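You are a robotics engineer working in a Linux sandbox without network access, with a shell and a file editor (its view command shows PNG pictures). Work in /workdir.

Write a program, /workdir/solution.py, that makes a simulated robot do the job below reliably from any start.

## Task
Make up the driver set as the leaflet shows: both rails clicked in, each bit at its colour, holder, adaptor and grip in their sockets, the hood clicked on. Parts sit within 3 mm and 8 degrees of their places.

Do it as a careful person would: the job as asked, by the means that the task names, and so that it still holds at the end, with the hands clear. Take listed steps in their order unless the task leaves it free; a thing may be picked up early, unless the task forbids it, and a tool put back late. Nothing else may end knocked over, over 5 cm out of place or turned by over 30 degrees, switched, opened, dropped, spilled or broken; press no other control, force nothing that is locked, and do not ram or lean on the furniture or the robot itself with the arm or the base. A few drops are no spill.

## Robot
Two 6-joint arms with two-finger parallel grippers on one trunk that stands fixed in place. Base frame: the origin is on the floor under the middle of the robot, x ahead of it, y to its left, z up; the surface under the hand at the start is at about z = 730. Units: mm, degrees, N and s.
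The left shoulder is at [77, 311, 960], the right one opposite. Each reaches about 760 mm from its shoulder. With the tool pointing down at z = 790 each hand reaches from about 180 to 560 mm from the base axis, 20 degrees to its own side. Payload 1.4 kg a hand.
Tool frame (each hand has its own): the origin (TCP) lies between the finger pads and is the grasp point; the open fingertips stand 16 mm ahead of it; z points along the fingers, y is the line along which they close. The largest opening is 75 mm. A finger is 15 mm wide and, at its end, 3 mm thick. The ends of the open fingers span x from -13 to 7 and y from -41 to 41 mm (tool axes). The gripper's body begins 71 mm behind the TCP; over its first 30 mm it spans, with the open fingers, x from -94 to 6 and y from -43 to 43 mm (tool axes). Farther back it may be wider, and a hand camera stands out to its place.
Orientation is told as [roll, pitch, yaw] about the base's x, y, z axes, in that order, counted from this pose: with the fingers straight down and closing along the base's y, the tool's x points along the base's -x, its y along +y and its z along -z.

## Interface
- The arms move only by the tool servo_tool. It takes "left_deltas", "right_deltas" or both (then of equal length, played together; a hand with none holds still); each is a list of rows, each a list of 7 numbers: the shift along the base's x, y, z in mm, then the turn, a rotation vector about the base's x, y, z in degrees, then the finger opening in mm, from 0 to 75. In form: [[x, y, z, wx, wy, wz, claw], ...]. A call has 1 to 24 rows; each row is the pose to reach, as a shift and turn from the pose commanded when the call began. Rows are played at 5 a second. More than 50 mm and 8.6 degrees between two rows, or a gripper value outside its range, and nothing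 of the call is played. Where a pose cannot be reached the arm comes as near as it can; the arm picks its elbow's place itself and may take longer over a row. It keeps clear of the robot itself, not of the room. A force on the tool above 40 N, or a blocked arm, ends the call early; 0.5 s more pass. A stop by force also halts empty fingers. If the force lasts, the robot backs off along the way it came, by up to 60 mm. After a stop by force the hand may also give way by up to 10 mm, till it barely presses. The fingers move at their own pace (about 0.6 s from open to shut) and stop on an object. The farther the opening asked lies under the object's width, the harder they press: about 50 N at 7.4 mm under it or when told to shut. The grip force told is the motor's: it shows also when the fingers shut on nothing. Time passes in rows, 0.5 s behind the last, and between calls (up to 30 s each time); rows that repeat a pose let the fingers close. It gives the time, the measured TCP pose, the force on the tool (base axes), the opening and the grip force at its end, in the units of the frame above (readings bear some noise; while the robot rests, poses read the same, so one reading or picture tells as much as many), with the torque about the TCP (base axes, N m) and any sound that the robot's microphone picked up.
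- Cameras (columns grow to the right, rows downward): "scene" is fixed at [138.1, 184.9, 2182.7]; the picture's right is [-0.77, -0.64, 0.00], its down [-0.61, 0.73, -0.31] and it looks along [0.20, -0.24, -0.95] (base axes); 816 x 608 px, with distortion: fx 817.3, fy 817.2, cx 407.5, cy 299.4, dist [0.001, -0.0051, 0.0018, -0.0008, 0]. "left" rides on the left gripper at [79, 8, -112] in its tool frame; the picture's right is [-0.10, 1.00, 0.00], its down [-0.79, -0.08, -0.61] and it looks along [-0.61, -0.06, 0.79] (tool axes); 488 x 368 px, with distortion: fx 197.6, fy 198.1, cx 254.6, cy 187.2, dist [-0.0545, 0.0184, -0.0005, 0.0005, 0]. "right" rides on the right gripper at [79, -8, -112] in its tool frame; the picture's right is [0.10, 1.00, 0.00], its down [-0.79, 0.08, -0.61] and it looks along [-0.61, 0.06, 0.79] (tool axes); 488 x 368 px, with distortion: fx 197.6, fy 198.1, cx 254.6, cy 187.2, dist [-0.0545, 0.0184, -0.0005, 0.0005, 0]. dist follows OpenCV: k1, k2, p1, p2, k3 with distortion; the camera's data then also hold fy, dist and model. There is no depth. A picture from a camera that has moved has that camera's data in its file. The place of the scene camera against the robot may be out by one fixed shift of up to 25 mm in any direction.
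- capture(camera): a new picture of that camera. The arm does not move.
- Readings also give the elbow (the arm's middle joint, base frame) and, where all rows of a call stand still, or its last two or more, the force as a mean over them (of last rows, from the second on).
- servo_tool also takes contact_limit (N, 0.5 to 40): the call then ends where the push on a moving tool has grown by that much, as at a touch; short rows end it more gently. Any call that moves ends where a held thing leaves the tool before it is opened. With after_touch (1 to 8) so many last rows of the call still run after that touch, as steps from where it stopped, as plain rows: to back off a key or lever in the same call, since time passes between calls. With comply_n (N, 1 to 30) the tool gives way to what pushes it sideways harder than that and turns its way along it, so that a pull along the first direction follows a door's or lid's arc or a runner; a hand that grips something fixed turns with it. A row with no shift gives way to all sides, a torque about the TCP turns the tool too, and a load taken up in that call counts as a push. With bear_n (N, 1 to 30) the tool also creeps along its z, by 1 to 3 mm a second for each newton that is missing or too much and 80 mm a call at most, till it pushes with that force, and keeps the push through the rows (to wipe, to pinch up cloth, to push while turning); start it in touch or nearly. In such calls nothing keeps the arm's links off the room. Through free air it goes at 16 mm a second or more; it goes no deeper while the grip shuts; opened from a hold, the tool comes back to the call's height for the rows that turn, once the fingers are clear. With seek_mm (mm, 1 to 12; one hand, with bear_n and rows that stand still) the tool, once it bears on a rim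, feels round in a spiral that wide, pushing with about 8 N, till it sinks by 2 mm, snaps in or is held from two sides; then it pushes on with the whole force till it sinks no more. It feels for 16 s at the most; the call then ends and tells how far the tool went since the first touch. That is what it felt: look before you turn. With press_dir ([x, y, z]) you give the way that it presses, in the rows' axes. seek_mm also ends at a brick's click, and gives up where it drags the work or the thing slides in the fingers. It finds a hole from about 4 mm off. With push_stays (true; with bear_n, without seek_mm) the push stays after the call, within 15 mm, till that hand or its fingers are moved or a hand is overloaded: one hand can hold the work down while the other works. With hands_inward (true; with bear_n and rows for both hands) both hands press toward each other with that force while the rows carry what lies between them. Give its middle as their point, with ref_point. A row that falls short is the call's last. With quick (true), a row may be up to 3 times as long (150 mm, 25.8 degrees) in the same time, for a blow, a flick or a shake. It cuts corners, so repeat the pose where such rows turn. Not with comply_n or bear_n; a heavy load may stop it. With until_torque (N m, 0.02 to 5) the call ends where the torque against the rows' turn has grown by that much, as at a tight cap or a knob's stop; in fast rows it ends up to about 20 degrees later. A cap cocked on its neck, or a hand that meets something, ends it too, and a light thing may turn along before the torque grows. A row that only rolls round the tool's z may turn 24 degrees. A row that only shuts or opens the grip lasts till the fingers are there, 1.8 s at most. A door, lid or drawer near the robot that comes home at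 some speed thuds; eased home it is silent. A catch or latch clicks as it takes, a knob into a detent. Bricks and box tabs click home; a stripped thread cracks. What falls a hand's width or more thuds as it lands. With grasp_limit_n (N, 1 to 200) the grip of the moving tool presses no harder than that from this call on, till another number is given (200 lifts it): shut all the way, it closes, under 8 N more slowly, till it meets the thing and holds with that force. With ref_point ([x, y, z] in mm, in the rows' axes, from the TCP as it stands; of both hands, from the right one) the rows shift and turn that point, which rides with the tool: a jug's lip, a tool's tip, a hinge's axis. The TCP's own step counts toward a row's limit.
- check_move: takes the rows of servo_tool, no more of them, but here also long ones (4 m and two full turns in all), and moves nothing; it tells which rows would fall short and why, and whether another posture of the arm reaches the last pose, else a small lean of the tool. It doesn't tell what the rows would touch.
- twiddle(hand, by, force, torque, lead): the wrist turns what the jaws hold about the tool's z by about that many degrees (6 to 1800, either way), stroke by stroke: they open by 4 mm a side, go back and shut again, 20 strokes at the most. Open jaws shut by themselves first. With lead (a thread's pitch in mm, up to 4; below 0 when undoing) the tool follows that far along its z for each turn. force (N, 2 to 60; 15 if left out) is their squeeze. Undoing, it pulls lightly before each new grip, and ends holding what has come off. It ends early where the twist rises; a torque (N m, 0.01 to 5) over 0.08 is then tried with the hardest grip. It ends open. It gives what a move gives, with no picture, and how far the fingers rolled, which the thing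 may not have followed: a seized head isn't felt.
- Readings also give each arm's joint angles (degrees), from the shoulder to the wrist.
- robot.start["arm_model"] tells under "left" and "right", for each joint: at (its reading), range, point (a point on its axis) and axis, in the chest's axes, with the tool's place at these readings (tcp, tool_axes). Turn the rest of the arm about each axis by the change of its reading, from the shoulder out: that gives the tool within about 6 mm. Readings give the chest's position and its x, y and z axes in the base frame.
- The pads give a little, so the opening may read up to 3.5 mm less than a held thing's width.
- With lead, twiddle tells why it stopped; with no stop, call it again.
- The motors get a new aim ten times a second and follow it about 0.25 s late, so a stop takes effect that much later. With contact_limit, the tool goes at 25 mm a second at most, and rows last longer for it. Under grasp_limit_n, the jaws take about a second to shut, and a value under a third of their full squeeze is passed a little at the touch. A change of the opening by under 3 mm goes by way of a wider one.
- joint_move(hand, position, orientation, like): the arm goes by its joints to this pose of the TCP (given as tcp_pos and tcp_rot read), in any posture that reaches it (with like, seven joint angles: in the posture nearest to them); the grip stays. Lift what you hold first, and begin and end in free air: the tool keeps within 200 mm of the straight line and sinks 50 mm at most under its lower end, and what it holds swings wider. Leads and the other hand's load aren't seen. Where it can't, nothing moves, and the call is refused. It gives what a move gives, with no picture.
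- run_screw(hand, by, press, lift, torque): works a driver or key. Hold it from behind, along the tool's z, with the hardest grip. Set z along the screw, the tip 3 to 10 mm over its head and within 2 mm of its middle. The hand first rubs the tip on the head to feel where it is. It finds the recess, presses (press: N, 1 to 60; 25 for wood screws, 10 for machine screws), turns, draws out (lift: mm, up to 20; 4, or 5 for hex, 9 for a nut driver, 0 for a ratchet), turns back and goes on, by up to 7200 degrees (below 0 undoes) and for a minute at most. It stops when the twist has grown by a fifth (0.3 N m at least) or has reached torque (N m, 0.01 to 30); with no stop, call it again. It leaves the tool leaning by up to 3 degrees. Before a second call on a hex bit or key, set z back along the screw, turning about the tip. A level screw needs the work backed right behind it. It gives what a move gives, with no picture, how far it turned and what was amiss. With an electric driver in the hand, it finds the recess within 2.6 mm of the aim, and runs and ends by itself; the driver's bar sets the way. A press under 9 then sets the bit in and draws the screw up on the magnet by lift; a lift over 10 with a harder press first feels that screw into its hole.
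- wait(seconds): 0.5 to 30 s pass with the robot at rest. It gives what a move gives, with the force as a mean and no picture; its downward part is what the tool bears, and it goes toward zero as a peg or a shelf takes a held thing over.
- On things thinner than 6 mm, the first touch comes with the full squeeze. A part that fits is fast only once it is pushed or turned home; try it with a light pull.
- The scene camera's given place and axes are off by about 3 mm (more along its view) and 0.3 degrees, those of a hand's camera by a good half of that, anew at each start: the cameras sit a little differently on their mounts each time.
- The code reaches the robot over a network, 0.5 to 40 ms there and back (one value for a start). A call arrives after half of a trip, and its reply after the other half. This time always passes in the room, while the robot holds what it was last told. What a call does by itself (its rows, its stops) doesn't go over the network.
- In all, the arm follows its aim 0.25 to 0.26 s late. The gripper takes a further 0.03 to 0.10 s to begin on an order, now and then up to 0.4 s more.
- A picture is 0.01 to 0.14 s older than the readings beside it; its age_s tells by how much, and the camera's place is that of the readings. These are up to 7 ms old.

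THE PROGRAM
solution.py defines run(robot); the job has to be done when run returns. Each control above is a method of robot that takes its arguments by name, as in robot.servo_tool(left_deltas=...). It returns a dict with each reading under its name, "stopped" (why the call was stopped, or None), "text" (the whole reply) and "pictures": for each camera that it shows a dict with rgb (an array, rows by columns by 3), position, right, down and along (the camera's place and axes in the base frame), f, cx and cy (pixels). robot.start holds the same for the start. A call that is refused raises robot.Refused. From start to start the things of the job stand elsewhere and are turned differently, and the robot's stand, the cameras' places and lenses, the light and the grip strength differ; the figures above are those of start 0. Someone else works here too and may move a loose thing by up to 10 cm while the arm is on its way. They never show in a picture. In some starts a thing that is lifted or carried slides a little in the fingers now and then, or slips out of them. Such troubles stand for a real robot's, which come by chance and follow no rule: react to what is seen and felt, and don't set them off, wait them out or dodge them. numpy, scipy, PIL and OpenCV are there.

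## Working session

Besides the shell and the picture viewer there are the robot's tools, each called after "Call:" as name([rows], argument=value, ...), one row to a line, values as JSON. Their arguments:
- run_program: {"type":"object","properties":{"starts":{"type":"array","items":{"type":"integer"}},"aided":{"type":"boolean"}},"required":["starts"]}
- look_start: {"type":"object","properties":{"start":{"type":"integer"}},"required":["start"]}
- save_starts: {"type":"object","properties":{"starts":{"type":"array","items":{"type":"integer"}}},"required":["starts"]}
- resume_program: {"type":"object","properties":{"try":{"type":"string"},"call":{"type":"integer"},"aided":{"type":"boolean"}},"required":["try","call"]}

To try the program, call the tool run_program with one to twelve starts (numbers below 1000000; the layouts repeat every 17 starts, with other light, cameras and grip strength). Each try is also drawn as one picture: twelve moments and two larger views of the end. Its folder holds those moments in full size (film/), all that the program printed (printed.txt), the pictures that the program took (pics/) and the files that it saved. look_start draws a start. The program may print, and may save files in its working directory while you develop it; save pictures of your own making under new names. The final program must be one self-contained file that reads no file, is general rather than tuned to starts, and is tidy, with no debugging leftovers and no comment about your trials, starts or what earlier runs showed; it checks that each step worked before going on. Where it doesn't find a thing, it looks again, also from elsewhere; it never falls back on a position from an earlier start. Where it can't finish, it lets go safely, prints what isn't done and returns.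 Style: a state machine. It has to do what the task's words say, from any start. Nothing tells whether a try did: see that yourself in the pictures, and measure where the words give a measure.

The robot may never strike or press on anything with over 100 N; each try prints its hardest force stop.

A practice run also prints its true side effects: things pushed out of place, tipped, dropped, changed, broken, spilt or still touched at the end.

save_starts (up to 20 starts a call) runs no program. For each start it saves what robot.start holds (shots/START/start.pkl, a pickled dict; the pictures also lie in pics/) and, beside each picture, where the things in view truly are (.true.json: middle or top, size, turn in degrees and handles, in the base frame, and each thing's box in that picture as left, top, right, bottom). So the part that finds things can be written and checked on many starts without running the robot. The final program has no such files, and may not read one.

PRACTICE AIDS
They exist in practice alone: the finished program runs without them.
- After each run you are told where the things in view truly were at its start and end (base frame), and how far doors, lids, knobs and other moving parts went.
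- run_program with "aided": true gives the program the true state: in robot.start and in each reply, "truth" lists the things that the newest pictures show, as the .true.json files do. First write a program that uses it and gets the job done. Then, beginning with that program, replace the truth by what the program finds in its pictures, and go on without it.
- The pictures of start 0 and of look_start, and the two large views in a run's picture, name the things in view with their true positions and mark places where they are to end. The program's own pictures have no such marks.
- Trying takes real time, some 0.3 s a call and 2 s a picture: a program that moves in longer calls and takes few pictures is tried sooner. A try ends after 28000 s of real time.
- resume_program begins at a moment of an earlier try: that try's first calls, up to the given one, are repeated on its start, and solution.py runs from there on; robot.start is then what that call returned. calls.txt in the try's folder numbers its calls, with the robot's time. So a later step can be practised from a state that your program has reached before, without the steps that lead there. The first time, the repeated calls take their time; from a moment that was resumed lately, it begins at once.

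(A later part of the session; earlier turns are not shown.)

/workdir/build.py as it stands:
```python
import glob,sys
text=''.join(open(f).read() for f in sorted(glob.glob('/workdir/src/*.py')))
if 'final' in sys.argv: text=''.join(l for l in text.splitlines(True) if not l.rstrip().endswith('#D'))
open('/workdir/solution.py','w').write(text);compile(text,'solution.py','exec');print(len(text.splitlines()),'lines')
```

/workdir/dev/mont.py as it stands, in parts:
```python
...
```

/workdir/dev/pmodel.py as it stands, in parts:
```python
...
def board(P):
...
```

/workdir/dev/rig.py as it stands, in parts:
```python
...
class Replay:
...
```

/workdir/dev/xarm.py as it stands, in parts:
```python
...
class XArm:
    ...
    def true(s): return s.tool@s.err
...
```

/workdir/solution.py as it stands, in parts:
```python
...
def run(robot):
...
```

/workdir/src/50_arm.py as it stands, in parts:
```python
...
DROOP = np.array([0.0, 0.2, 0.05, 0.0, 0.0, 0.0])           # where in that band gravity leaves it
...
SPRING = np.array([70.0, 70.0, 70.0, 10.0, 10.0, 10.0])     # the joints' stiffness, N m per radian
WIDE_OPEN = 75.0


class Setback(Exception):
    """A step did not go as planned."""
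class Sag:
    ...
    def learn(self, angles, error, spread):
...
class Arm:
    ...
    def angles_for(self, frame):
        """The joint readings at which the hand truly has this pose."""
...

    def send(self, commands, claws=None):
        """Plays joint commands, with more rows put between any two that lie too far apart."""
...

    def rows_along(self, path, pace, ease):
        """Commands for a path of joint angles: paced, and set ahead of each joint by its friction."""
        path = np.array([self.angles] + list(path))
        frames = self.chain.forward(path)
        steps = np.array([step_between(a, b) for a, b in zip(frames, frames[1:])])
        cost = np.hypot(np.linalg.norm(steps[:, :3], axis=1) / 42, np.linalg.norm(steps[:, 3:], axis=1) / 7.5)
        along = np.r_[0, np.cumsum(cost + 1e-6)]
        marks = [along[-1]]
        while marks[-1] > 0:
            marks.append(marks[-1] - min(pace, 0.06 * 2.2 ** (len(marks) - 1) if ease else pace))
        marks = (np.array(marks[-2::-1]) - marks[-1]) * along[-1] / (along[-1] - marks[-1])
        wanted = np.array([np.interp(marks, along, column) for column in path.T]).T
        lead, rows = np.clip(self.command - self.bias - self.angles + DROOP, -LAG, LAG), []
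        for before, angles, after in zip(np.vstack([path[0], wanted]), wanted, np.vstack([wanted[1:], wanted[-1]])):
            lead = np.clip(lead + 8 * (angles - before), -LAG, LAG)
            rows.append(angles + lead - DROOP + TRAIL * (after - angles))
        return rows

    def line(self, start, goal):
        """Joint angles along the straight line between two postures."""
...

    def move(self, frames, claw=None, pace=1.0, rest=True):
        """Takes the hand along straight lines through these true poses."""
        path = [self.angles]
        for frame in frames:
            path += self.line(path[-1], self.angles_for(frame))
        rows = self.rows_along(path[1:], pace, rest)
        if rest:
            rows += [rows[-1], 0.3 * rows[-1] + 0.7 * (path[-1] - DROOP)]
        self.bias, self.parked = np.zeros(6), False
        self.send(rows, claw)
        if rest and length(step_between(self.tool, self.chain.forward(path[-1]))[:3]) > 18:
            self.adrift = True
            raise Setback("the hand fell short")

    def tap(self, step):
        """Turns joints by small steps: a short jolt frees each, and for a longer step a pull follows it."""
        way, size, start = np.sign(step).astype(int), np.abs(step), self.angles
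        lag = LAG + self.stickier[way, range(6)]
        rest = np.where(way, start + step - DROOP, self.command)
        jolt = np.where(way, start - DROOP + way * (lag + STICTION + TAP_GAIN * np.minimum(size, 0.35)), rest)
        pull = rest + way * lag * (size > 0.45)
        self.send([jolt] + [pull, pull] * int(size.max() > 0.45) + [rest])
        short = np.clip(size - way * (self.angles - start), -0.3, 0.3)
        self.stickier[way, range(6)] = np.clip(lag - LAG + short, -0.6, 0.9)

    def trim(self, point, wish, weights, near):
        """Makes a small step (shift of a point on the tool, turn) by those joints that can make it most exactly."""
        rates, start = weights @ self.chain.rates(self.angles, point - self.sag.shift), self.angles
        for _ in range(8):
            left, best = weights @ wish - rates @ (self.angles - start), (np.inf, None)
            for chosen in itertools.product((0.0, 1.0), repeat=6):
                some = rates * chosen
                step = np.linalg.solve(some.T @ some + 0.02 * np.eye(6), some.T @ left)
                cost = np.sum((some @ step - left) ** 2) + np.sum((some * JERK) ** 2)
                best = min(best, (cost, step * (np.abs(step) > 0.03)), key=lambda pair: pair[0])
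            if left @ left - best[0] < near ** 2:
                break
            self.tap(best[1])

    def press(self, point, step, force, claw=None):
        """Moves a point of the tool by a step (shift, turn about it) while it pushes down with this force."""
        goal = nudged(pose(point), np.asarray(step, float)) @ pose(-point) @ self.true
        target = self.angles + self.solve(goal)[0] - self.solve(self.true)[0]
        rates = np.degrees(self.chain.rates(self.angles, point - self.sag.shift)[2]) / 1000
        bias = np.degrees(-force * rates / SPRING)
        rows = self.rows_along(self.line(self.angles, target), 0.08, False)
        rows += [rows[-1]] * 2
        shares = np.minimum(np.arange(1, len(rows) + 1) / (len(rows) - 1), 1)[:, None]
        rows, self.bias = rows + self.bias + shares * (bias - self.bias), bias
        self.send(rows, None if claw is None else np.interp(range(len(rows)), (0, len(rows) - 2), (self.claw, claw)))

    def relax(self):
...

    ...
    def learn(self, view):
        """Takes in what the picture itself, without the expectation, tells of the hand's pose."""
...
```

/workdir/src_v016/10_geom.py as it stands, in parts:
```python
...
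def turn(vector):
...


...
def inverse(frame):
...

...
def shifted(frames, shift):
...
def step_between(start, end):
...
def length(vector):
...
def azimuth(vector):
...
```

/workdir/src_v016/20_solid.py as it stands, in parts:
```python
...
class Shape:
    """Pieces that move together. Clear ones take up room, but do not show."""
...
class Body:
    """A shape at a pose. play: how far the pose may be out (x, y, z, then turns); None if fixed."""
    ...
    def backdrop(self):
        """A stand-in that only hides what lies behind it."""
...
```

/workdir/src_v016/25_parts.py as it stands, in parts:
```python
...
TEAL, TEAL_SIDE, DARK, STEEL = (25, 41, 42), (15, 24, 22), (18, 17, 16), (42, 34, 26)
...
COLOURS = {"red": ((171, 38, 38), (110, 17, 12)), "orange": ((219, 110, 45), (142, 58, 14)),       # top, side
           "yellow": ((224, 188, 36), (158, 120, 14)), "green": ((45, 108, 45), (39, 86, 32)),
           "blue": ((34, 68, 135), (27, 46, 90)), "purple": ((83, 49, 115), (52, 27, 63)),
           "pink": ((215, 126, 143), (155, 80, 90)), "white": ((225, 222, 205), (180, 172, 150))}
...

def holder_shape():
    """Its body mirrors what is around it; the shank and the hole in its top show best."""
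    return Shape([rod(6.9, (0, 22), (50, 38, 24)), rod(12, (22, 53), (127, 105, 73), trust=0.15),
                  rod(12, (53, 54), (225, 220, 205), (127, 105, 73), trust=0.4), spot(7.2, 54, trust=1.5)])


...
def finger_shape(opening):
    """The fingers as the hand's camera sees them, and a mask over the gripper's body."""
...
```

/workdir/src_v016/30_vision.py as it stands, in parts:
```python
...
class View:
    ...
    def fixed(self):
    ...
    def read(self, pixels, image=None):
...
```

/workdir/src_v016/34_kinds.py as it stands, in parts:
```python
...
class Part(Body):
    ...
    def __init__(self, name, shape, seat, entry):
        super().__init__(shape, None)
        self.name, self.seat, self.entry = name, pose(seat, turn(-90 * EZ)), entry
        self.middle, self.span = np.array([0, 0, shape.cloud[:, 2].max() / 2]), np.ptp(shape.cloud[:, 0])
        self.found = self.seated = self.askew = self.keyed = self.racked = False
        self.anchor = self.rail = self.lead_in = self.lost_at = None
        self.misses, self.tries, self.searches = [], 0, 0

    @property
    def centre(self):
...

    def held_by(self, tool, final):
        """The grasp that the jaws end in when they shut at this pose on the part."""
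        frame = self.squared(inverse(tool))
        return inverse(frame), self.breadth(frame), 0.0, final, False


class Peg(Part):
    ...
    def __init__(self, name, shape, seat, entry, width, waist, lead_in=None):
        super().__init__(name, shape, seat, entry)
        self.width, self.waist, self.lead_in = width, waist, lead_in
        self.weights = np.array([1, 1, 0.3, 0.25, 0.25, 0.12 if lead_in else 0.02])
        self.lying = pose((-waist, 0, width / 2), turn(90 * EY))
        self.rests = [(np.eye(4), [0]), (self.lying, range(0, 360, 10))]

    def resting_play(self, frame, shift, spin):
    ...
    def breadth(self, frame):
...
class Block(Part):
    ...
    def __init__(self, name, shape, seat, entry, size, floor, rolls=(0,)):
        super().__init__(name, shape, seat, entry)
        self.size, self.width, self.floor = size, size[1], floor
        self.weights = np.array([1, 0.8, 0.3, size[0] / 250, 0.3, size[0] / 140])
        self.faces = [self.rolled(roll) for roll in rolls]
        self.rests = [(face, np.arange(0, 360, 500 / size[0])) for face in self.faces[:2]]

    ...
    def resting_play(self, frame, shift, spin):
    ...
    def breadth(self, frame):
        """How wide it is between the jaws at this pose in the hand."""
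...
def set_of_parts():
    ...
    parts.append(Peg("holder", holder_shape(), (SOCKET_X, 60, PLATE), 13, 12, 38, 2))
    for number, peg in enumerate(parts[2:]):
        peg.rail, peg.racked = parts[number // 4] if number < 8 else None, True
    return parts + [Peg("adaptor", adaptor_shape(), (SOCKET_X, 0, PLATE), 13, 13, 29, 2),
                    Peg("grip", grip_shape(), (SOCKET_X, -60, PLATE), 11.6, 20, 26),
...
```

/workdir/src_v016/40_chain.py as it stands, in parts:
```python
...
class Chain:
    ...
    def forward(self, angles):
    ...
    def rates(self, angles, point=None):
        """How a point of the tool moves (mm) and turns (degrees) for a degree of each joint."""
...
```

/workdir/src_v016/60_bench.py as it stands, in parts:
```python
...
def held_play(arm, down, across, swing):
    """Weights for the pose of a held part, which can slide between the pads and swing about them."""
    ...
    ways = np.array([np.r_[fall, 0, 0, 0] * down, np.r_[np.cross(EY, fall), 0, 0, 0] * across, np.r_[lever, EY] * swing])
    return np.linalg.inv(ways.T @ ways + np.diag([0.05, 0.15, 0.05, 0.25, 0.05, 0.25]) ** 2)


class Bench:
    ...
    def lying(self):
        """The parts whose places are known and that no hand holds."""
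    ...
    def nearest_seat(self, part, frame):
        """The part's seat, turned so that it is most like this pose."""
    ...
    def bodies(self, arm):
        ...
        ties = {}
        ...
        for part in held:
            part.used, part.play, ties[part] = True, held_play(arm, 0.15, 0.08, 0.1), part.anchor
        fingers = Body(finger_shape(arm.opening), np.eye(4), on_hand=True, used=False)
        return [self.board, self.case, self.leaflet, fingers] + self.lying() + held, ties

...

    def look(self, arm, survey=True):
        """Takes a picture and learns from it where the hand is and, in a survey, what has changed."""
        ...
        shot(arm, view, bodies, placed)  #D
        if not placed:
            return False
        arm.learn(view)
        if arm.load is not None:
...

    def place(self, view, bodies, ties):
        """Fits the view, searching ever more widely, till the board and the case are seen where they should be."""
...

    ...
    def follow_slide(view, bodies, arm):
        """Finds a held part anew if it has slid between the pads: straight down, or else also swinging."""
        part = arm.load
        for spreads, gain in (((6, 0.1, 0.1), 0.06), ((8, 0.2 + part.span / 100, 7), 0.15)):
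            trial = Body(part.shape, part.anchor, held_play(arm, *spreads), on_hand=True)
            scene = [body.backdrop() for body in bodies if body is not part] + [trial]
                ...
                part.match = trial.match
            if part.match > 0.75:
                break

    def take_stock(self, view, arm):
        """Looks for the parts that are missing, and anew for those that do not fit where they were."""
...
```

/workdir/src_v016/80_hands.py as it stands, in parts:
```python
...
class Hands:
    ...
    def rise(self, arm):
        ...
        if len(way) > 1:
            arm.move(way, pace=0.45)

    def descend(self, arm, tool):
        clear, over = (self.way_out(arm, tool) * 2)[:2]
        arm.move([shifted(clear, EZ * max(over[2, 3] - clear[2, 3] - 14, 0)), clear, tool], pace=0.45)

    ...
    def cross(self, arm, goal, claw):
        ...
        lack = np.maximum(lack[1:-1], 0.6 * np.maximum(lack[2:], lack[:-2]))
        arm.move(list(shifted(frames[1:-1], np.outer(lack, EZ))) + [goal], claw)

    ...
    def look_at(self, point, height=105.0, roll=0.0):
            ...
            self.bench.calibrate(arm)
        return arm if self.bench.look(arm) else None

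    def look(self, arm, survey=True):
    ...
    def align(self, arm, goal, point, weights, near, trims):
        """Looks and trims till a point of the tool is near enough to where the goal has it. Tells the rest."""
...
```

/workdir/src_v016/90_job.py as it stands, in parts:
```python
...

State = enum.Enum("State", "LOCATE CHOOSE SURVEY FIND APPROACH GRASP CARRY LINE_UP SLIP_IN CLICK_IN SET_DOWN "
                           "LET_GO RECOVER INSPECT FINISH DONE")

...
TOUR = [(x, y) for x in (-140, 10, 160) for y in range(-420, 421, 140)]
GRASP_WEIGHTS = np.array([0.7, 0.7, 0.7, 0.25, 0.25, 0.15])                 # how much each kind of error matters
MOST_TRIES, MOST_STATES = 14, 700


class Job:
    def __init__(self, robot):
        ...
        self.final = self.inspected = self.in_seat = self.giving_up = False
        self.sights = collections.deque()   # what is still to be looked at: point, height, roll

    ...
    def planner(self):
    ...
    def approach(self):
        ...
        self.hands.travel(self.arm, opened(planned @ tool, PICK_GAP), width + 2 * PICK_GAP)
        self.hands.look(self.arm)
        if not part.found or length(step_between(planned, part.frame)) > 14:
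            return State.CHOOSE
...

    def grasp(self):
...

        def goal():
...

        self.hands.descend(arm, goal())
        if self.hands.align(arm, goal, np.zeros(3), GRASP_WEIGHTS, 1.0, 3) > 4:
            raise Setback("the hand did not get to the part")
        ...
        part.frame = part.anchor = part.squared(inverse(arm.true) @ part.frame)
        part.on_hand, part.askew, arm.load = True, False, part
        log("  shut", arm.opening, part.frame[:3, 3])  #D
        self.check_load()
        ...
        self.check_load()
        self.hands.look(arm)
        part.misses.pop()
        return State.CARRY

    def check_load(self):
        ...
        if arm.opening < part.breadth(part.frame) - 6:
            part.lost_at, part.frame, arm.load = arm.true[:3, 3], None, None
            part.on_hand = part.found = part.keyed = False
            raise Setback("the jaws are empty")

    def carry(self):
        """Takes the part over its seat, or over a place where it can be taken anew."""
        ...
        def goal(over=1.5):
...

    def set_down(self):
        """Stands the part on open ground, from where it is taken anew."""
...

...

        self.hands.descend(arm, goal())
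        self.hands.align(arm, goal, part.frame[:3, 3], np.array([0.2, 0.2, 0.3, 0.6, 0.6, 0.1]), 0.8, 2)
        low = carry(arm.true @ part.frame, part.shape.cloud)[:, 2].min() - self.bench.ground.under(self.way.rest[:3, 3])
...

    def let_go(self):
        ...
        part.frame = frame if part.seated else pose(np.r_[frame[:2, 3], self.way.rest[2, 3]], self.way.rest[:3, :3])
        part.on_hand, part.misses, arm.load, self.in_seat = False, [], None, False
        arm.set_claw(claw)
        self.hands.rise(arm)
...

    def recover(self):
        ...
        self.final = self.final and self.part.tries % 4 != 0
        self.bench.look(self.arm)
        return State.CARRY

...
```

View /workdir/v/a.png

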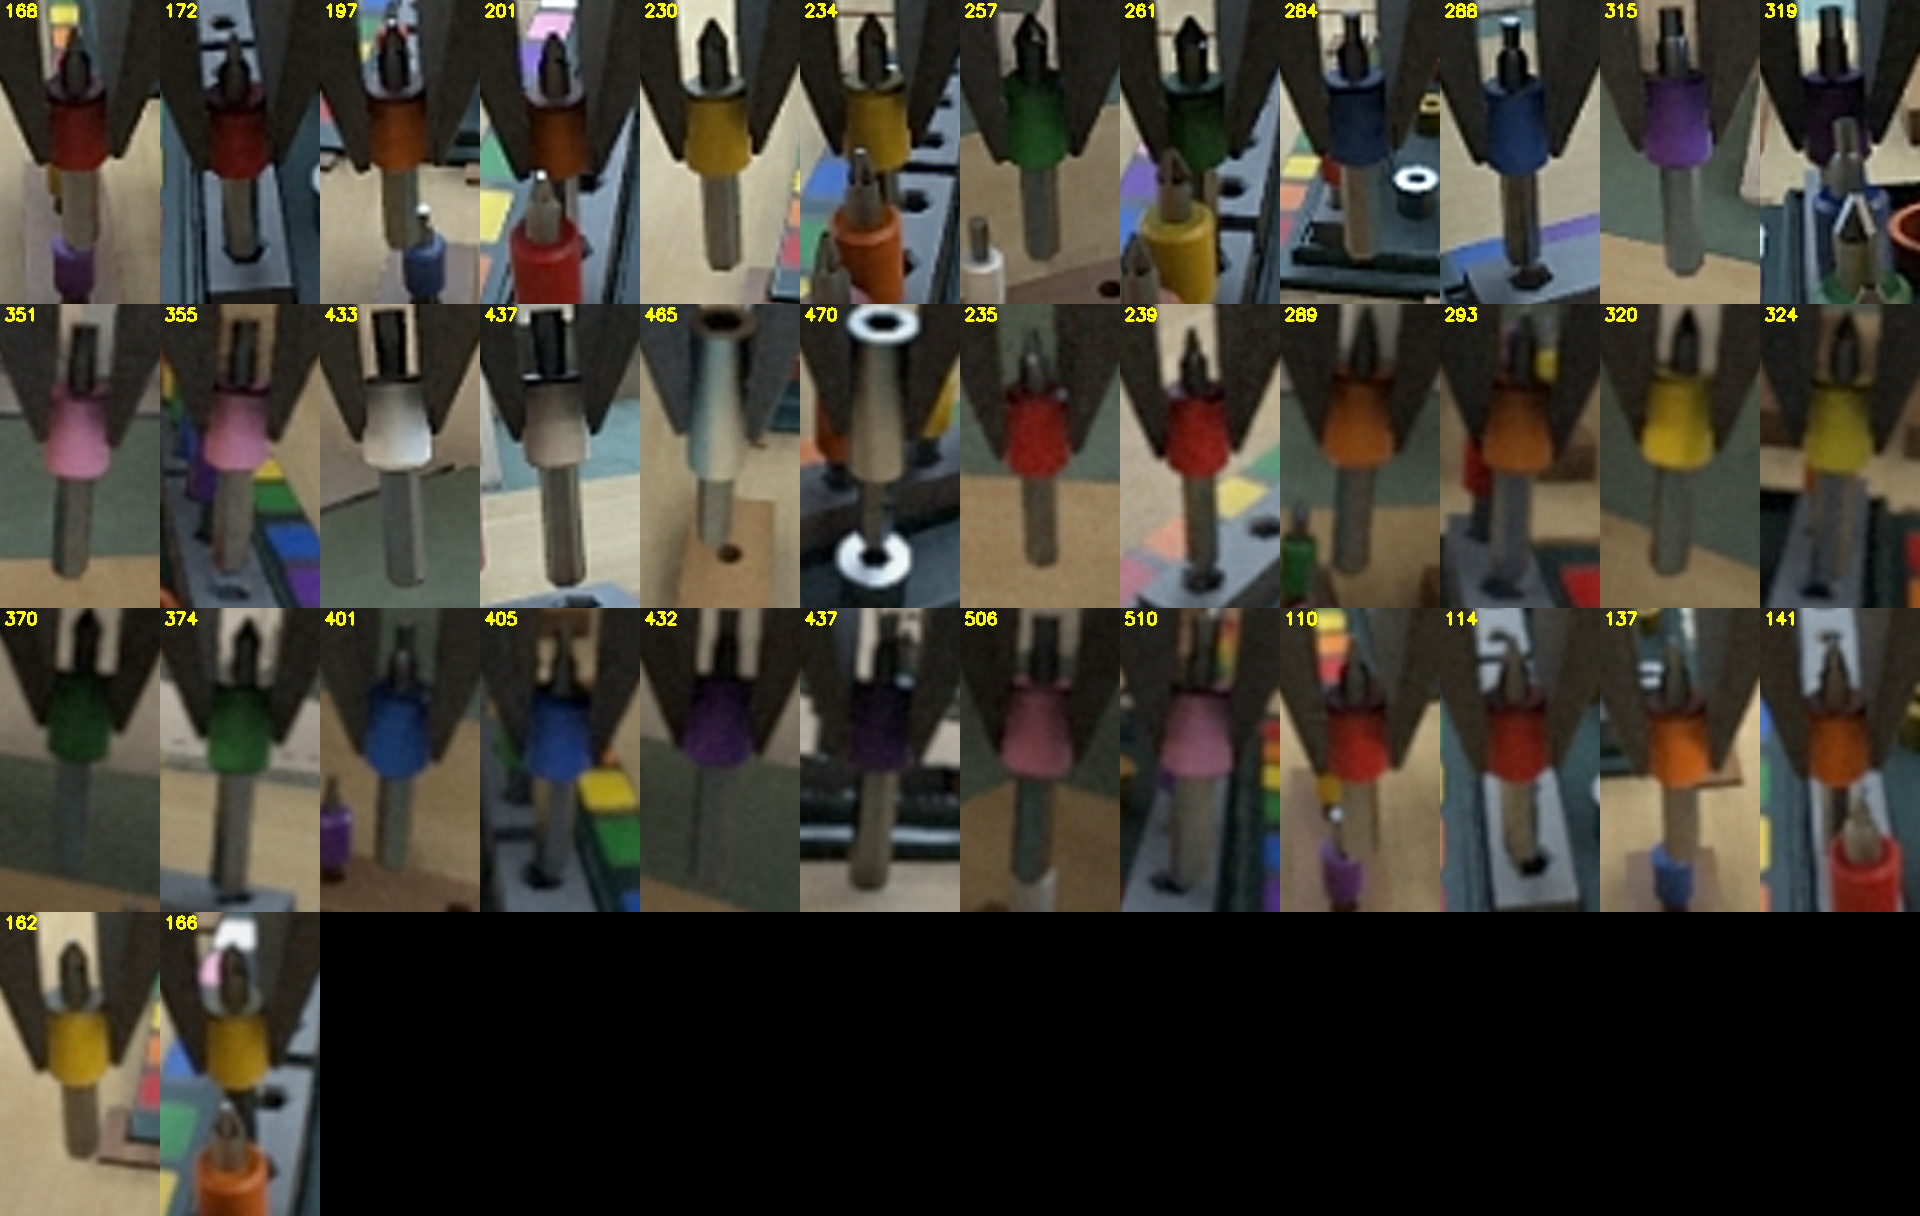

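```bash
cd /workdir && python3 - <<'E'
def edit(p,*pairs):
    p='/workdir/src/'+p;s=open(p).read()
    for a,b in pairs:
        if isinstance(a,tuple):
            i=s.index(a[0]);j=s.index(a[1],i) if a[1] else len(s);s=s[:i]+b+s[j:]
        else:
            assert s.count(a)==1,(p,a,s.count(a));s=s.replace(a,b)
    open(p,'w').write(s)
open('/workdir/dev/ed.py','w').write('''def edit(p,*pairs):
    p='/workdir/src/'+p;s=open(p).read()
    for a,b in pairs:
        if isinstance(a,tuple):
            i=s.index(a[0]);j=s.index(a[1],i) if a[1] else len(s);s=s[:i]+b+s[j:]
        else:
            assert s.count(a)==1,(p,a,s.count(a));s=s.replace(a,b)
    open(p,'w').write(s)
''')
edit('25_parts.py',('''def holder_shape():''','''def held_bit_shape(colours):
    """Between the fingers its top is in shade and its shank mirrors the board."""
    return Shape([rod(6.9, (0, 23), (88, 78, 62), trust=0.4), rod(11.9, (23, 37.7), (42, 38, 38), colours[1]),
                  rod((6.6, 4.5), (37.7, 49.5), DARK, trust=0.3)])


def holder_shape():'''))
edit('34_kinds.py',
('''        self.misses, self.tries, self.searches = [], 0, 0
''','''        self.misses, self.tries, self.searches = [], 0, 0
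        self.free_shape = self.held_shape = shape
'''),
('''    def held_by(self, tool, final):''','''    def set_held(self, held):
        self.on_hand, self.shape = held, self.held_shape if held else self.free_shape

    def held_by(self, tool, final):'''),
('''    for number, peg in enumerate(parts[2:]):
        peg.rail, peg.racked = parts[number // 4] if number < 8 else None, True
''','''    for number, (bit, colours) in enumerate(zip(parts[2:], COLOURS.values())):
        bit.rail, bit.held_shape = parts[number // 4], held_bit_shape(colours)
    for peg in parts[2:]:
        peg.racked = True
'''),
("np.array([1, 1, 0.3, 0.25, 0.25, 0.12 if lead_in else 0.02])","np.array([1, 1, 0.25, 0.25, 0.25, 0.12 if lead_in else 0.02])"),
("np.array([1, 0.8, 0.3, size[0] / 250, 0.3, size[0] / 140])","np.array([1, 0.8, 0.25, size[0] / 250, 0.3, size[0] / 140])"))
edit('50_arm.py',
('''WIDE_OPEN = 75.0
''','''WIDE_OPEN = 75.0
Pace = collections.namedtuple("Pace", "most gather shed")   # a row's length, and how fast that grows and shrinks
CROSSING, RISING, SINKING, CREEPING = Pace(1, 0.4, 0.16), Pace(0.6, 0.045, 0.3), Pace(0.6, 0.2, 0.035), Pace(0.07, 0, 0)
'''),
(('    def rows_along','        wanted = np.array([np.interp'),'''    def rows_along(self, path, pace):
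        """Commands for a path of joint angles: paced, and set ahead of each joint by its friction."""
        path = np.array([self.angles] + list(path))
        frames = self.chain.forward(path)
        steps = np.array([step_between(a, b) for a, b in zip(frames, frames[1:])])
        cost = np.hypot(np.linalg.norm(steps[:, :3], axis=1) / 42, np.linalg.norm(steps[:, 3:], axis=1) / 7.5)
        along, marks = np.r_[0, np.cumsum(cost + 1e-6)], [0]
        while marks[-1] < along[-1]:
            count = np.arange(np.count_nonzero(marks) + 1)
            marks = np.cumsum(np.minimum(pace.most, 0.07 + np.minimum(pace.gather * count, pace.shed * count[::-1])))
        marks = marks * along[-1] / marks[-1]
'''),
(('    def move(self','    def tap(self'),'''    def move(self, frames, pace, claw=None):
        """Takes the hand along straight lines through these true poses."""
        path = [self.angles]
        for frame in frames:
            path += self.line(path[-1], self.angles_for(frame))
        rows = self.rows_along(path[1:], pace)
        self.bias, self.parked = np.zeros(6), False
        self.send(rows + [rows[-1], 0.3 * rows[-1] + 0.7 * (path[-1] - DROOP)], claw)
        if length(step_between(self.tool, self.chain.forward(path[-1]))[:3]) > 18:
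            self.adrift = True
            raise Setback("the hand fell short")

'''),
('''    def press(self''','''    def swing(self, point):
        """How a point of the tool moves for a degree of the shoulder alone."""
        return self.chain.rates(self.angles, point - self.sag.shift)[:3, 1]

    def dip(self, point, depth):
        """Lowers a point by the shoulder alone, so that it keeps to its arc however the joints stick."""
        rows = self.rows_along([self.angles - np.eye(6)[1] * depth / self.swing(point)[2]], CREEPING)
        self.send(rows + rows[-1:] * 2)

    def press(self'''),
("self.line(self.angles, target), 0.08, False)","self.line(self.angles, target), CREEPING)"))
edit('60_bench.py',
("        fingers = Body(finger_shape(arm.opening), np.eye(4), on_hand=True, used=False)\n",
"        opening = max([arm.opening] + [part.breadth(part.frame) for part in held])\n        fingers = Body(finger_shape(opening), np.eye(4), on_hand=True, used=False)\n"),
("held_play(arm, 0.15, 0.08, 0.1), part.anchor","held_play(arm, 0.15, 0.08, 0.1), part.anchor"),
("np.diag([0.05, 0.15, 0.05, 0.25, 0.05, 0.25]) ** 2)","np.diag([0.05, 0.25, 0.05, 0.25, 0.05, 0.25]) ** 2)"),
(('''        if not placed:
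            return False
        arm.learn''','    def place(self'),'''        if placed:
            arm.learn(view)
        elif self.sought in self.lying() and not self.sought.seated:
            self.sought.play = self.sought.resting_play(self.sought.frame, 3.0, 3.0)
            fit([view.fixed()], [body.backdrop() for body in bodies if body is not self.sought] + [self.sought])
        if arm.load is not None:
            self.follow_slide(view, bodies, arm)
        if survey and placed:
            self.take_stock(view, arm)
        return placed

'''),
('''straight down, or else also swinging."""
        part = arm.load
        for spreads, gain in (((6, 0.1, 0.1), 0.06), ((8, 0.2 + part.span / 100, 7), 0.15)):
''','''straight down, or a long one also swinging."""
        part = arm.load
        for spreads, gain in (((6, 0.1, 0.1), 0.1), ((8, 0.2 + part.span / 100, 7), 0.15)):
'''),
("            if part.match > 0.75:\n","            if part.match > 0.75 or isinstance(part, Peg):\n"))
edit('80_hands.py',
("arm.move(way, pace=0.45)","arm.move(way, RISING)"),
("clear, tool], pace=0.45)","clear, tool], SINKING)"),
("+ [goal], claw)","+ [goal], CROSSING, claw)"),
(('    def look(self, arm, survey',None),'''    def align(self, arm, goal, point, weights, near, looks):
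        """Looks and trims till a point of the tool is where the goal has it. Tells how far off it may still be."""
        for _ in range(looks):
            self.bench.look(arm, survey=False)
            tip, wish = carry(arm.true, point), step_between(arm.true, goal())
            wish[:3] = carry(goal(), point) - tip
            log("  align", wish, length(weights @ wish))  #D
            left = arm.trim(tip, wish, weights, near)
            if length(weights @ wish) < 5 * near:
                break
        return left
'''))
edit('50_arm.py',
('''        """Makes a small step (shift of a point on the tool, turn) by those joints that can make it most exactly."""
''','''        """Makes a small step (shift of a point on the tool, turn) by those joints that can make it most exactly.
        Tells how much of it is left."""
'''),
('''            self.tap(best[1])
''','''            self.tap(best[1])
        log("  trimmed", weights @ wish - rates @ (self.angles - start))  #D
        return length(weights @ wish - rates @ (self.angles - start))
'''))
edit('90_job.py',
('''CARRY LINE_UP SLIP_IN CLICK_IN SET_DOWN "
                           "LET_GO''','''CARRY LINE_UP SLIP_IN CLICK_IN BACK_OFF "
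                           "SET_DOWN LET_GO'''),
('''GRASP_WEIGHTS = np.array([0.7, 0.7, 0.7, 0.25, 0.25, 0.15])                 # how much each kind of error matters
MOST_TRIES, MOST_STATES = 14, 700
''','''GRASP_WEIGHTS = np.diag([0.7, 0.7, 0.7, 0.25, 0.25, 0.15])                  # how much each kind of error matters
HOVER = 3.0                                                                 # over a rim, while lining up
PROBES = [(0, 0), (0, 0), (1.4, 0), (-1.4, 0), (0, 1.2), (0, -1.2), (2.8, 0), (-2.8, 0)]    # along the pads, across
MOST_TRIES, MOST_STATES = 14, 450
'''),
("        self.sights = collections","        self.probe = 0\n        self.sights = collections"),
("        self.hands.look(self.arm)\n        if not part.found","        self.bench.look(self.arm)\n        if not part.found"),
("GRASP_WEIGHTS, 1.0, 3) > 4","GRASP_WEIGHTS, 0.5, 3) > 3"),
("        part.on_hand, part.askew, arm.load = True, False, part\n","        part.set_held(True)\n        part.askew, arm.load, self.probe = False, part, 0\n"),
("        self.hands.look(arm)\n        part.misses.pop()","        self.bench.look(arm)\n        part.misses.pop()"),
('''            part.lost_at, part.frame, arm.load = arm.true[:3, 3], None, None
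            part.on_hand = part.found = part.keyed = False
''','''            part.lost_at, part.frame, arm.load = arm.true[:3, 3], None, None
            part.found = part.keyed = False
            part.set_held(False)
'''),
(('''        self.hands.look(arm)
        if length(step_between(planned, part.frame)) > 3.5''','    def set_down'),'''        placed = self.bench.look(arm)
        if length(step_between(planned, part.frame)) > 3.5:
            return State.CARRY
        if self.way.rest is not None:
            return State.SET_DOWN
        if not placed:
            raise Setback("the picture does not show the case")
        self.hands.descend(arm, self.over_rim(HOVER + 1))
        return State.LINE_UP

    def seat(self):
        """Where the held part is aimed: at its seat, or a little beside it once it has missed."""
        along, across = PROBES[self.probe]
        heading = turn(EZ * azimuth(self.arm.true[:, 1]))
        return shifted(self.bench.nearest_seat(self.part, self.way.release), heading @ (across, along, 0))

    def to_go(self):
        """The step from where the held part is to its seat."""
        return step_between(self.arm.true @ self.part.frame, self.seat())

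    def slant(self):
        """The way up from the seat along the arc on which the shoulder lowers the part, for each mm of height."""
        swing = self.arm.swing(self.seat()[:3, 3])
        return swing / swing[2]

    def over_rim(self, height=HOVER):
        return shifted(self.seat(), EZ * self.part.entry + self.slant() * height) @ inverse(self.part.frame)

    def line_up(self):
        """Brings the part's foot just over the rim of its place and dips it in."""
        arm, part = self.arm, self.part
        weights = np.diag(part.weights)
        weights[:2, 2] = -part.weights[:2] * self.slant()[:2]
        if self.hands.align(arm, self.over_rim, part.frame[:3, 3], weights, 0.22, 3) > 2.5:
            raise Setback("the part did not get over its place")
        arm.heard = ""
        arm.dip(self.seat()[:3, 3], -self.to_go()[2] - part.entry + 2.5)
        log("  dip ->", -self.to_go())  #D
        return State.SLIP_IN if isinstance(part, Peg) else State.CLICK_IN

    def push(self, down, force, twist=0.0):
        """Pushes the held part down its seat's axis and tells how high over the seat it is then."""
        arm, part, step = self.arm, self.part, self.to_go().clip(-0.8, 0.8)
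        step[2], step[5] = -down, step[5] if isinstance(part, Block) else twist
        arm.press((arm.true @ part.frame)[:3, 3], step, force)
        self.check_load()
        self.bench.look(arm, survey=False)
        log("  push", down, force, twist, "->", -self.to_go(), arm.force, arm.heard)  #D
        return -self.to_go()[2]

    def slip_in(self):
        """Lets a round part into its hole; a six-sided foot that sticks at the start is twisted till it drops."""
        part = self.part
        height = self.push(5, 2)
        twists = self.planner().twists(self.arm) if part.lead_in else []
        while part.entry - 1 > height > part.entry / 2:
            before, height = height, self.push(min(height, 6), 3)
            while height > max(before - 2.5, part.entry / 2):
                if not twists:
                    return State.BACK_OFF
                height = self.push(2, 3, twists.pop(0))
        if height > part.entry / 2:
            return State.BACK_OFF
        for force in (3, 6):
            if height > 1.5:
                height = self.push(height + 0.5, force)
        self.in_seat = True
        return State.LET_GO

    def click_in(self):
        """Presses a rail or the hood ever harder till it clicks, rocking it if it doesn't."""
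        arm, part = self.arm, self.part
        height = self.push(-self.to_go()[2] + 0.5, 2)
        if height > 3.5 and "snap" not in arm.heard:
            height = self.push(2, 3)
        for force, along in ((6, 0), (10, 0), (15, 0), (21, 0), (27, 0), (20, 0.15), (20, -0.15), (30, 0)):
            if "snap" in arm.heard or height > 3.5:
                break
            arm.press(carry(arm.true @ part.frame, (along * part.size[0], 0, 0)), np.zeros(6), force)
            log("  press", force, along, arm.force, arm.heard)  #D
        self.in_seat = "snap" in arm.heard
        return State.LET_GO if self.in_seat else State.BACK_OFF

    def back_off(self):
        """Lifts a part that did not go in, to try a little beside. When all of that fails it is taken anew."""
        arm = self.arm
        arm.relax()
        arm.move([shifted(arm.true, EZ * max(self.to_go()[2] + self.part.entry + HOVER + 1, 3))], CREEPING)
        self.check_load()
        self.probe = (self.probe + 1) % len(PROBES)
        if not self.probe:
            self.final = False
            raise Setback("the part does not go in")
        return State.LINE_UP

'''),
("np.array([0.2, 0.2, 0.3, 0.6, 0.6, 0.1]), 0.8, 2)","np.diag([0.2, 0.2, 0.3, 0.6, 0.6, 0.1]), 0.4, 2)"),
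("        part.on_hand, part.misses, arm.load, self.in_seat = False, [], None, False\n","        part.set_held(False)\n        part.misses, arm.load, self.in_seat = [], None, False\n"))
E
cat src/36_finder.py | head -n 130; grep -n "\.shape" src/36_finder.py | head -n 30
```

```text
# ---------------------------------------------------------------------------------------------
# Finding parts: first by colours that nothing known explains, then by their edges.
# ---------------------------------------------------------------------------------------------

SIGHT, CLOSE_SIGHT = 300.0, 250.0           # how far off a part is made out on open ground, and among other things
LENIENT = np.float32([0.7, 0.55, 0.55, 0.55])       # a part's colours are less sure than the background's


def tones(colours):
    """Colours as brightness and tint, scaled so that 1 is a plain difference."""
    colours = np.float32(colours) + 10
    total = colours.sum(-1, keepdims=True)
    return np.concatenate([np.log(total) / 0.4, colours / total / 0.035], -1)


def apart(these, those):
    gap = these - those
    return np.sqrt(np.einsum("...c,...c->...", gap, gap))


class Finder:
    """What one view shows besides the known bodies, of which the board is the first."""

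    def __init__(self, view, bodies, ground):
        self.view, self.bodies, self.ground, self.top = view, list(bodies), ground, bodies[0].frame[2, 3]
        self.holes = bodies[0].frame @ level_poses([hole + (0,) for hole in RACK_HOLES + STAND_HOLES], [-90])
        rows, columns = view.valid.shape
        self.grid = np.stack(np.meshgrid(np.arange(0, columns, 2.0), np.arange(0, rows, 2.0)), -1)
        drawn, _, owner, _ = view.cast(bodies, self.grid)
        soft = cv2.GaussianBlur(view.image, (0, 0), 0.7)
        coarse, valid = soft[::2, ::2], view.valid[::2, ::2]
        wood = valid & (drawn == WOOD).all(-1)
        gain = np.median(coarse[wood], axis=0) / WOOD if wood.sum() > 300 else np.ones(3)
        table = valid & (owner < 0) & (apart(tones(coarse / gain), tones(UNKNOWN)) < 2)
        if table.sum() > 300:
            drawn[owner < 0] = np.median(coarse[table], axis=0) / gain
        self.tones, self.unlikes = tones(soft / gain), {}
        self.odd = apart(self.tones, tones(cv2.medianBlur(np.uint8(soft), 61) / gain))
        expected = tones(np.pad(drawn.repeat(2, 0).repeat(2, 1), ((2, 2), (2, 2), (0, 0)), "edge"))
        for down, right in itertools.product((0, 2, 4), repeat=2):
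            self.odd = np.minimum(self.odd, apart(self.tones, expected[down:down + rows, right:right + columns]))
        self.open = view.valid & ~self.widened(np.isin(owner, [k for k, body in enumerate(bodies) if body.on_hand]))
        self.odd[self.widened(np.isin(owner, [k for k, body in enumerate(bodies)
                                              if isinstance(body, Part) and body.shape.bulk == body.shape.pieces]))] = 0
        self.known = Edges(view, bodies, 2.0)
        offset, alike = self.known.match(view, 2.0)
        self.confirmed = (alike > 0.6) & (np.abs(offset) < 1.2)

    def widened(self, mask):
        """A mask on the coarse grid, as one on the picture with a small rim."""
        rows, columns = self.view.valid.shape
        return cv2.dilate(np.uint8(mask), np.ones((3, 3))).repeat(2, 0).repeat(2, 1)[:rows, :columns] > 0

    def unlike(self, colour):
        if tuple(colour) not in self.unlikes:
            self.unlikes[tuple(colour)] = apart(self.tones * LENIENT, tones(colour) * LENIENT).clip(0.6)
        return self.unlikes[tuple(colour)]

    def speaks_for(self, piece):
        """How much each pixel speaks for this piece. A thin red one shows only as a line of its tint."""
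        if np.ptp(piece.corners, axis=0).min() < 2.5:
            line = cv2.morphologyEx(self.tones[..., 1] - self.tones[..., 2], cv2.MORPH_TOPHAT, np.ones((7, 7)))
            return cv2.dilate(3 * line * (self.odd > 0.25) - 1, np.ones((3, 3)))
        return np.minimum(self.odd, 2.5) - np.minimum(self.unlike(piece.colours[0]), self.unlike(piece.colours[-1]))

    def evidence(self, part):
        """Points inside the part, their pieces and weights, and each piece's picture of what speaks for it."""
        pieces = [piece for piece in part.shape.pieces if piece.trust > 0.5 and np.ptp(piece.corners, axis=0).min() > 1]
        samples = [piece.samples() for piece in pieces]
        which = np.repeat(np.arange(len(pieces)), [len(points) for points in samples])
        weights = np.array([1.0 + (np.ptp(piece.corners, axis=0)[:2].min() > 11) for piece in pieces])[which]
        maps = np.clip([self.speaks_for(piece) for piece in pieces], -1, 1.5) * self.open
        return np.vstack(samples), which, weights / weights.sum(), maps

    def likeness(self, evidence, frames):
        """How well the colours fit the part at each frame, as far as it is in sight."""
        points, which, weights, maps = evidence
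        pixels = self.view.pixels(carry_each(inverse(self.view.camera) @ frames, points))
        at = np.clip(pixels + 0.5, 0, np.float32(self.open.shape[::-1]) - 1).astype(np.int32)
        return maps[which, at[..., 1], at[..., 0]] @ weights / (self.open[at[..., 1], at[..., 0]] @ weights).clip(0.6)

    def guesses(self, part, evidence, floors):
        """The part in each of its rests at each pixel that has its colours."""
        points, which, weights, maps = evidence
        main = np.bincount(which, weights).argmax()
        anchor = points[which == main].mean(0)
        strength = cv2.blur(maps[main].clip(0), (5, 5))[::2, ::2]
        rays = self.view.ground(self.grid, self.top + anchor[2] / 2) - self.view.camera[:3, 3]
        strength[(np.linalg.norm(rays, axis=-1) > SIGHT + 25) | (rays @ self.view.camera[:3, 2] < 0)] = 0
        pixels = self.grid[strength > max(0.15, np.sort(strength, axis=None)[-600])]
        for (rest, headings), (floor, within) in itertools.product(part.rests, floors):
            held = carry(rest, anchor)
            places = self.view.ground(pixels, self.top + floor + held[2]) - EZ * held[2]
            places = places[np.abs(self.ground.under(places) - self.top - floor) < within]
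            for some in np.array_split(places, len(places) * len(headings) // 4000 + 1) if len(places) else []:
                yield level_poses(some, headings) @ shifted(rest, -held * (1, 1, 0))

    def settle(self, part, frame, evidence, in_hole=False):
        """Fits the part from this frame; on uneven ground also askew, if that fits clearly better."""
        cloud = carry(frame, part.shape.cloud)
        floor = cloud[:, 2].min()
        under = self.ground.under(cloud[cloud[:, 2] < floor + 5])
        others, trials = [body.backdrop() for body in self.bodies], []
        for askew in (False, True)[:1 + (not in_hole and np.abs(under - floor).max() > 4)]:
            trial = Body(part.shape, frame, part.resting_play(frame, 0.7 if in_hole else 3, 6))
            trial.in_hole, trial.askew, trial.among = in_hole, askew, not in_hole and under.max() > self.top + 4
            if askew:
                trial.play = np.array([4, 4, 4, 9, 9, 6])
            if not in_hole:
                search(self.view, others + [trial], trial, rounds=(2.0, 1.2))
            fit([self.view], others + [trial], (2.5, 1.5))
            trial.colour = self.likeness(evidence, trial.frame[None])[0]
            trial.merit = trial.match + min(len(evidence[0]) / 50, 0.5) * np.clip(trial.colour, 0, 1) - 0.08 * askew
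            trials.append(trial)
        return max(trials, key=lambda trial: trial.merit)

    def credible(self, part, trial):
        """Whether the fit is good, near and in plain sight, and the edges that it would hide are hidden indeed."""
        cloud = carry(trial.frame, part.shape.cloud)
        pixels = np.clip(self.view.project(cloud) + 0.5, 0, np.array(self.open.shape[::-1]) - 1).astype(int)
        trial.sight = self.open[pixels[:, 1], pixels[:, 0]].mean()
        reach = length(cloud.mean(0) - self.view.camera[:3, 3])
        hidden = np.all([self.view.cast([trial], self.known.pixels + side * self.known.across)[2] == 0
                         for side in (-2, 2)], axis=0) if len(self.confirmed) else []
        trial.through = 0 if trial.in_hole else self.confirmed[hidden].sum() / (np.sum(hidden) + 4 + trial.seen / 10)
        trial.reach = reach  #D
        if trial.among and (trial.through > 0.25 or reach > CLOSE_SIGHT or trial.seen < 20):
            return False
29:        rows, columns = view.valid.shape
46:                                              if isinstance(body, Part) and body.shape.bulk == body.shape.pieces]))] = 0
53:        rows, columns = self.view.valid.shape
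70:        pieces = [piece for piece in part.shape.pieces if piece.trust > 0.5 and np.ptp(piece.corners, axis=0).min() > 1]
81:        at = np.clip(pixels + 0.5, 0, np.float32(self.open.shape[::-1]) - 1).astype(np.int32)
102:        cloud = carry(frame, part.shape.cloud)
107:            trial = Body(part.shape, frame, part.resting_play(frame, 0.7 if in_hole else 3, 6))
121:        cloud = carry(trial.frame, part.shape.cloud)
122:        pixels = np.clip(self.view.project(cloud) + 0.5, 0, np.array(self.open.shape[::-1]) - 1).astype(int)
```

```bash
cd /workdir && grep -n "\.move(\|hands.look(" src/*.py; echo "dict(setbacks=6,calls=1500,real=2100)" > dev/limit.txt; python3 build.py && python3 -m pyflakes solution.py 2>/dev/null; cat > dev/fake.py <<'E'
# a smoke test: replay recorded calls until the program asks for something else
from lib import *
import hooks
from rig import Replay,Halt
try: run(Replay(sys.argv[1]))
except Halt as e: print(e)
E
cd dev && python3 fake.py 016_start1 | tail -n 8
```

```text
src/80_hands.py:35:            arm.move(way, RISING)
src/80_hands.py:39:        arm.move([shifted(clear, EZ * max(over[2, 3] - clear[2, 3] - 14, 0)), clear, tool], SINKING)
src/80_hands.py:55:        arm.move(list(shifted(frames[1:-1], np.outer(lack, EZ))) + [goal], CROSSING, claw)
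src/90_job.py:247:        arm.move([shifted(arm.true, EZ * max(self.to_go()[2] + self.part.entry + HOVER + 1, 3))], CREEPING)
2119 lines
23 SURVEY blue bit None
26 found blue bit [-20.1 180.2 24.7] [0.00 -0.00 1.00] 0.64 0.64 False True
26 CHOOSE blue bit None
26 APPROACH rail None
26   pick left l42 t20 False [36.2]
28 GRASP rail left
30   align [1.41 3.7 -1.48 0.04 0.11 0.44] 2.96
diverged at 32: servo_tool, was capture
```

```bash
cd /workdir && ls runs | tail -n 5 && head -n 2 solution.py | cut -c1-120 && wc -l solution.py && cat dev/limit.txt && ls STOP 2>/dev/null
```

```text
016_start1
016_start9
017_start0
018_start0
019_start3
import sys; sys.path.insert(0, "/workdir/dev"); from hooks import log, shot, wrap, finish, halt  #D
import collections
2119 solution.py
dict(setbacks=6,calls=1500,real=2100)
```

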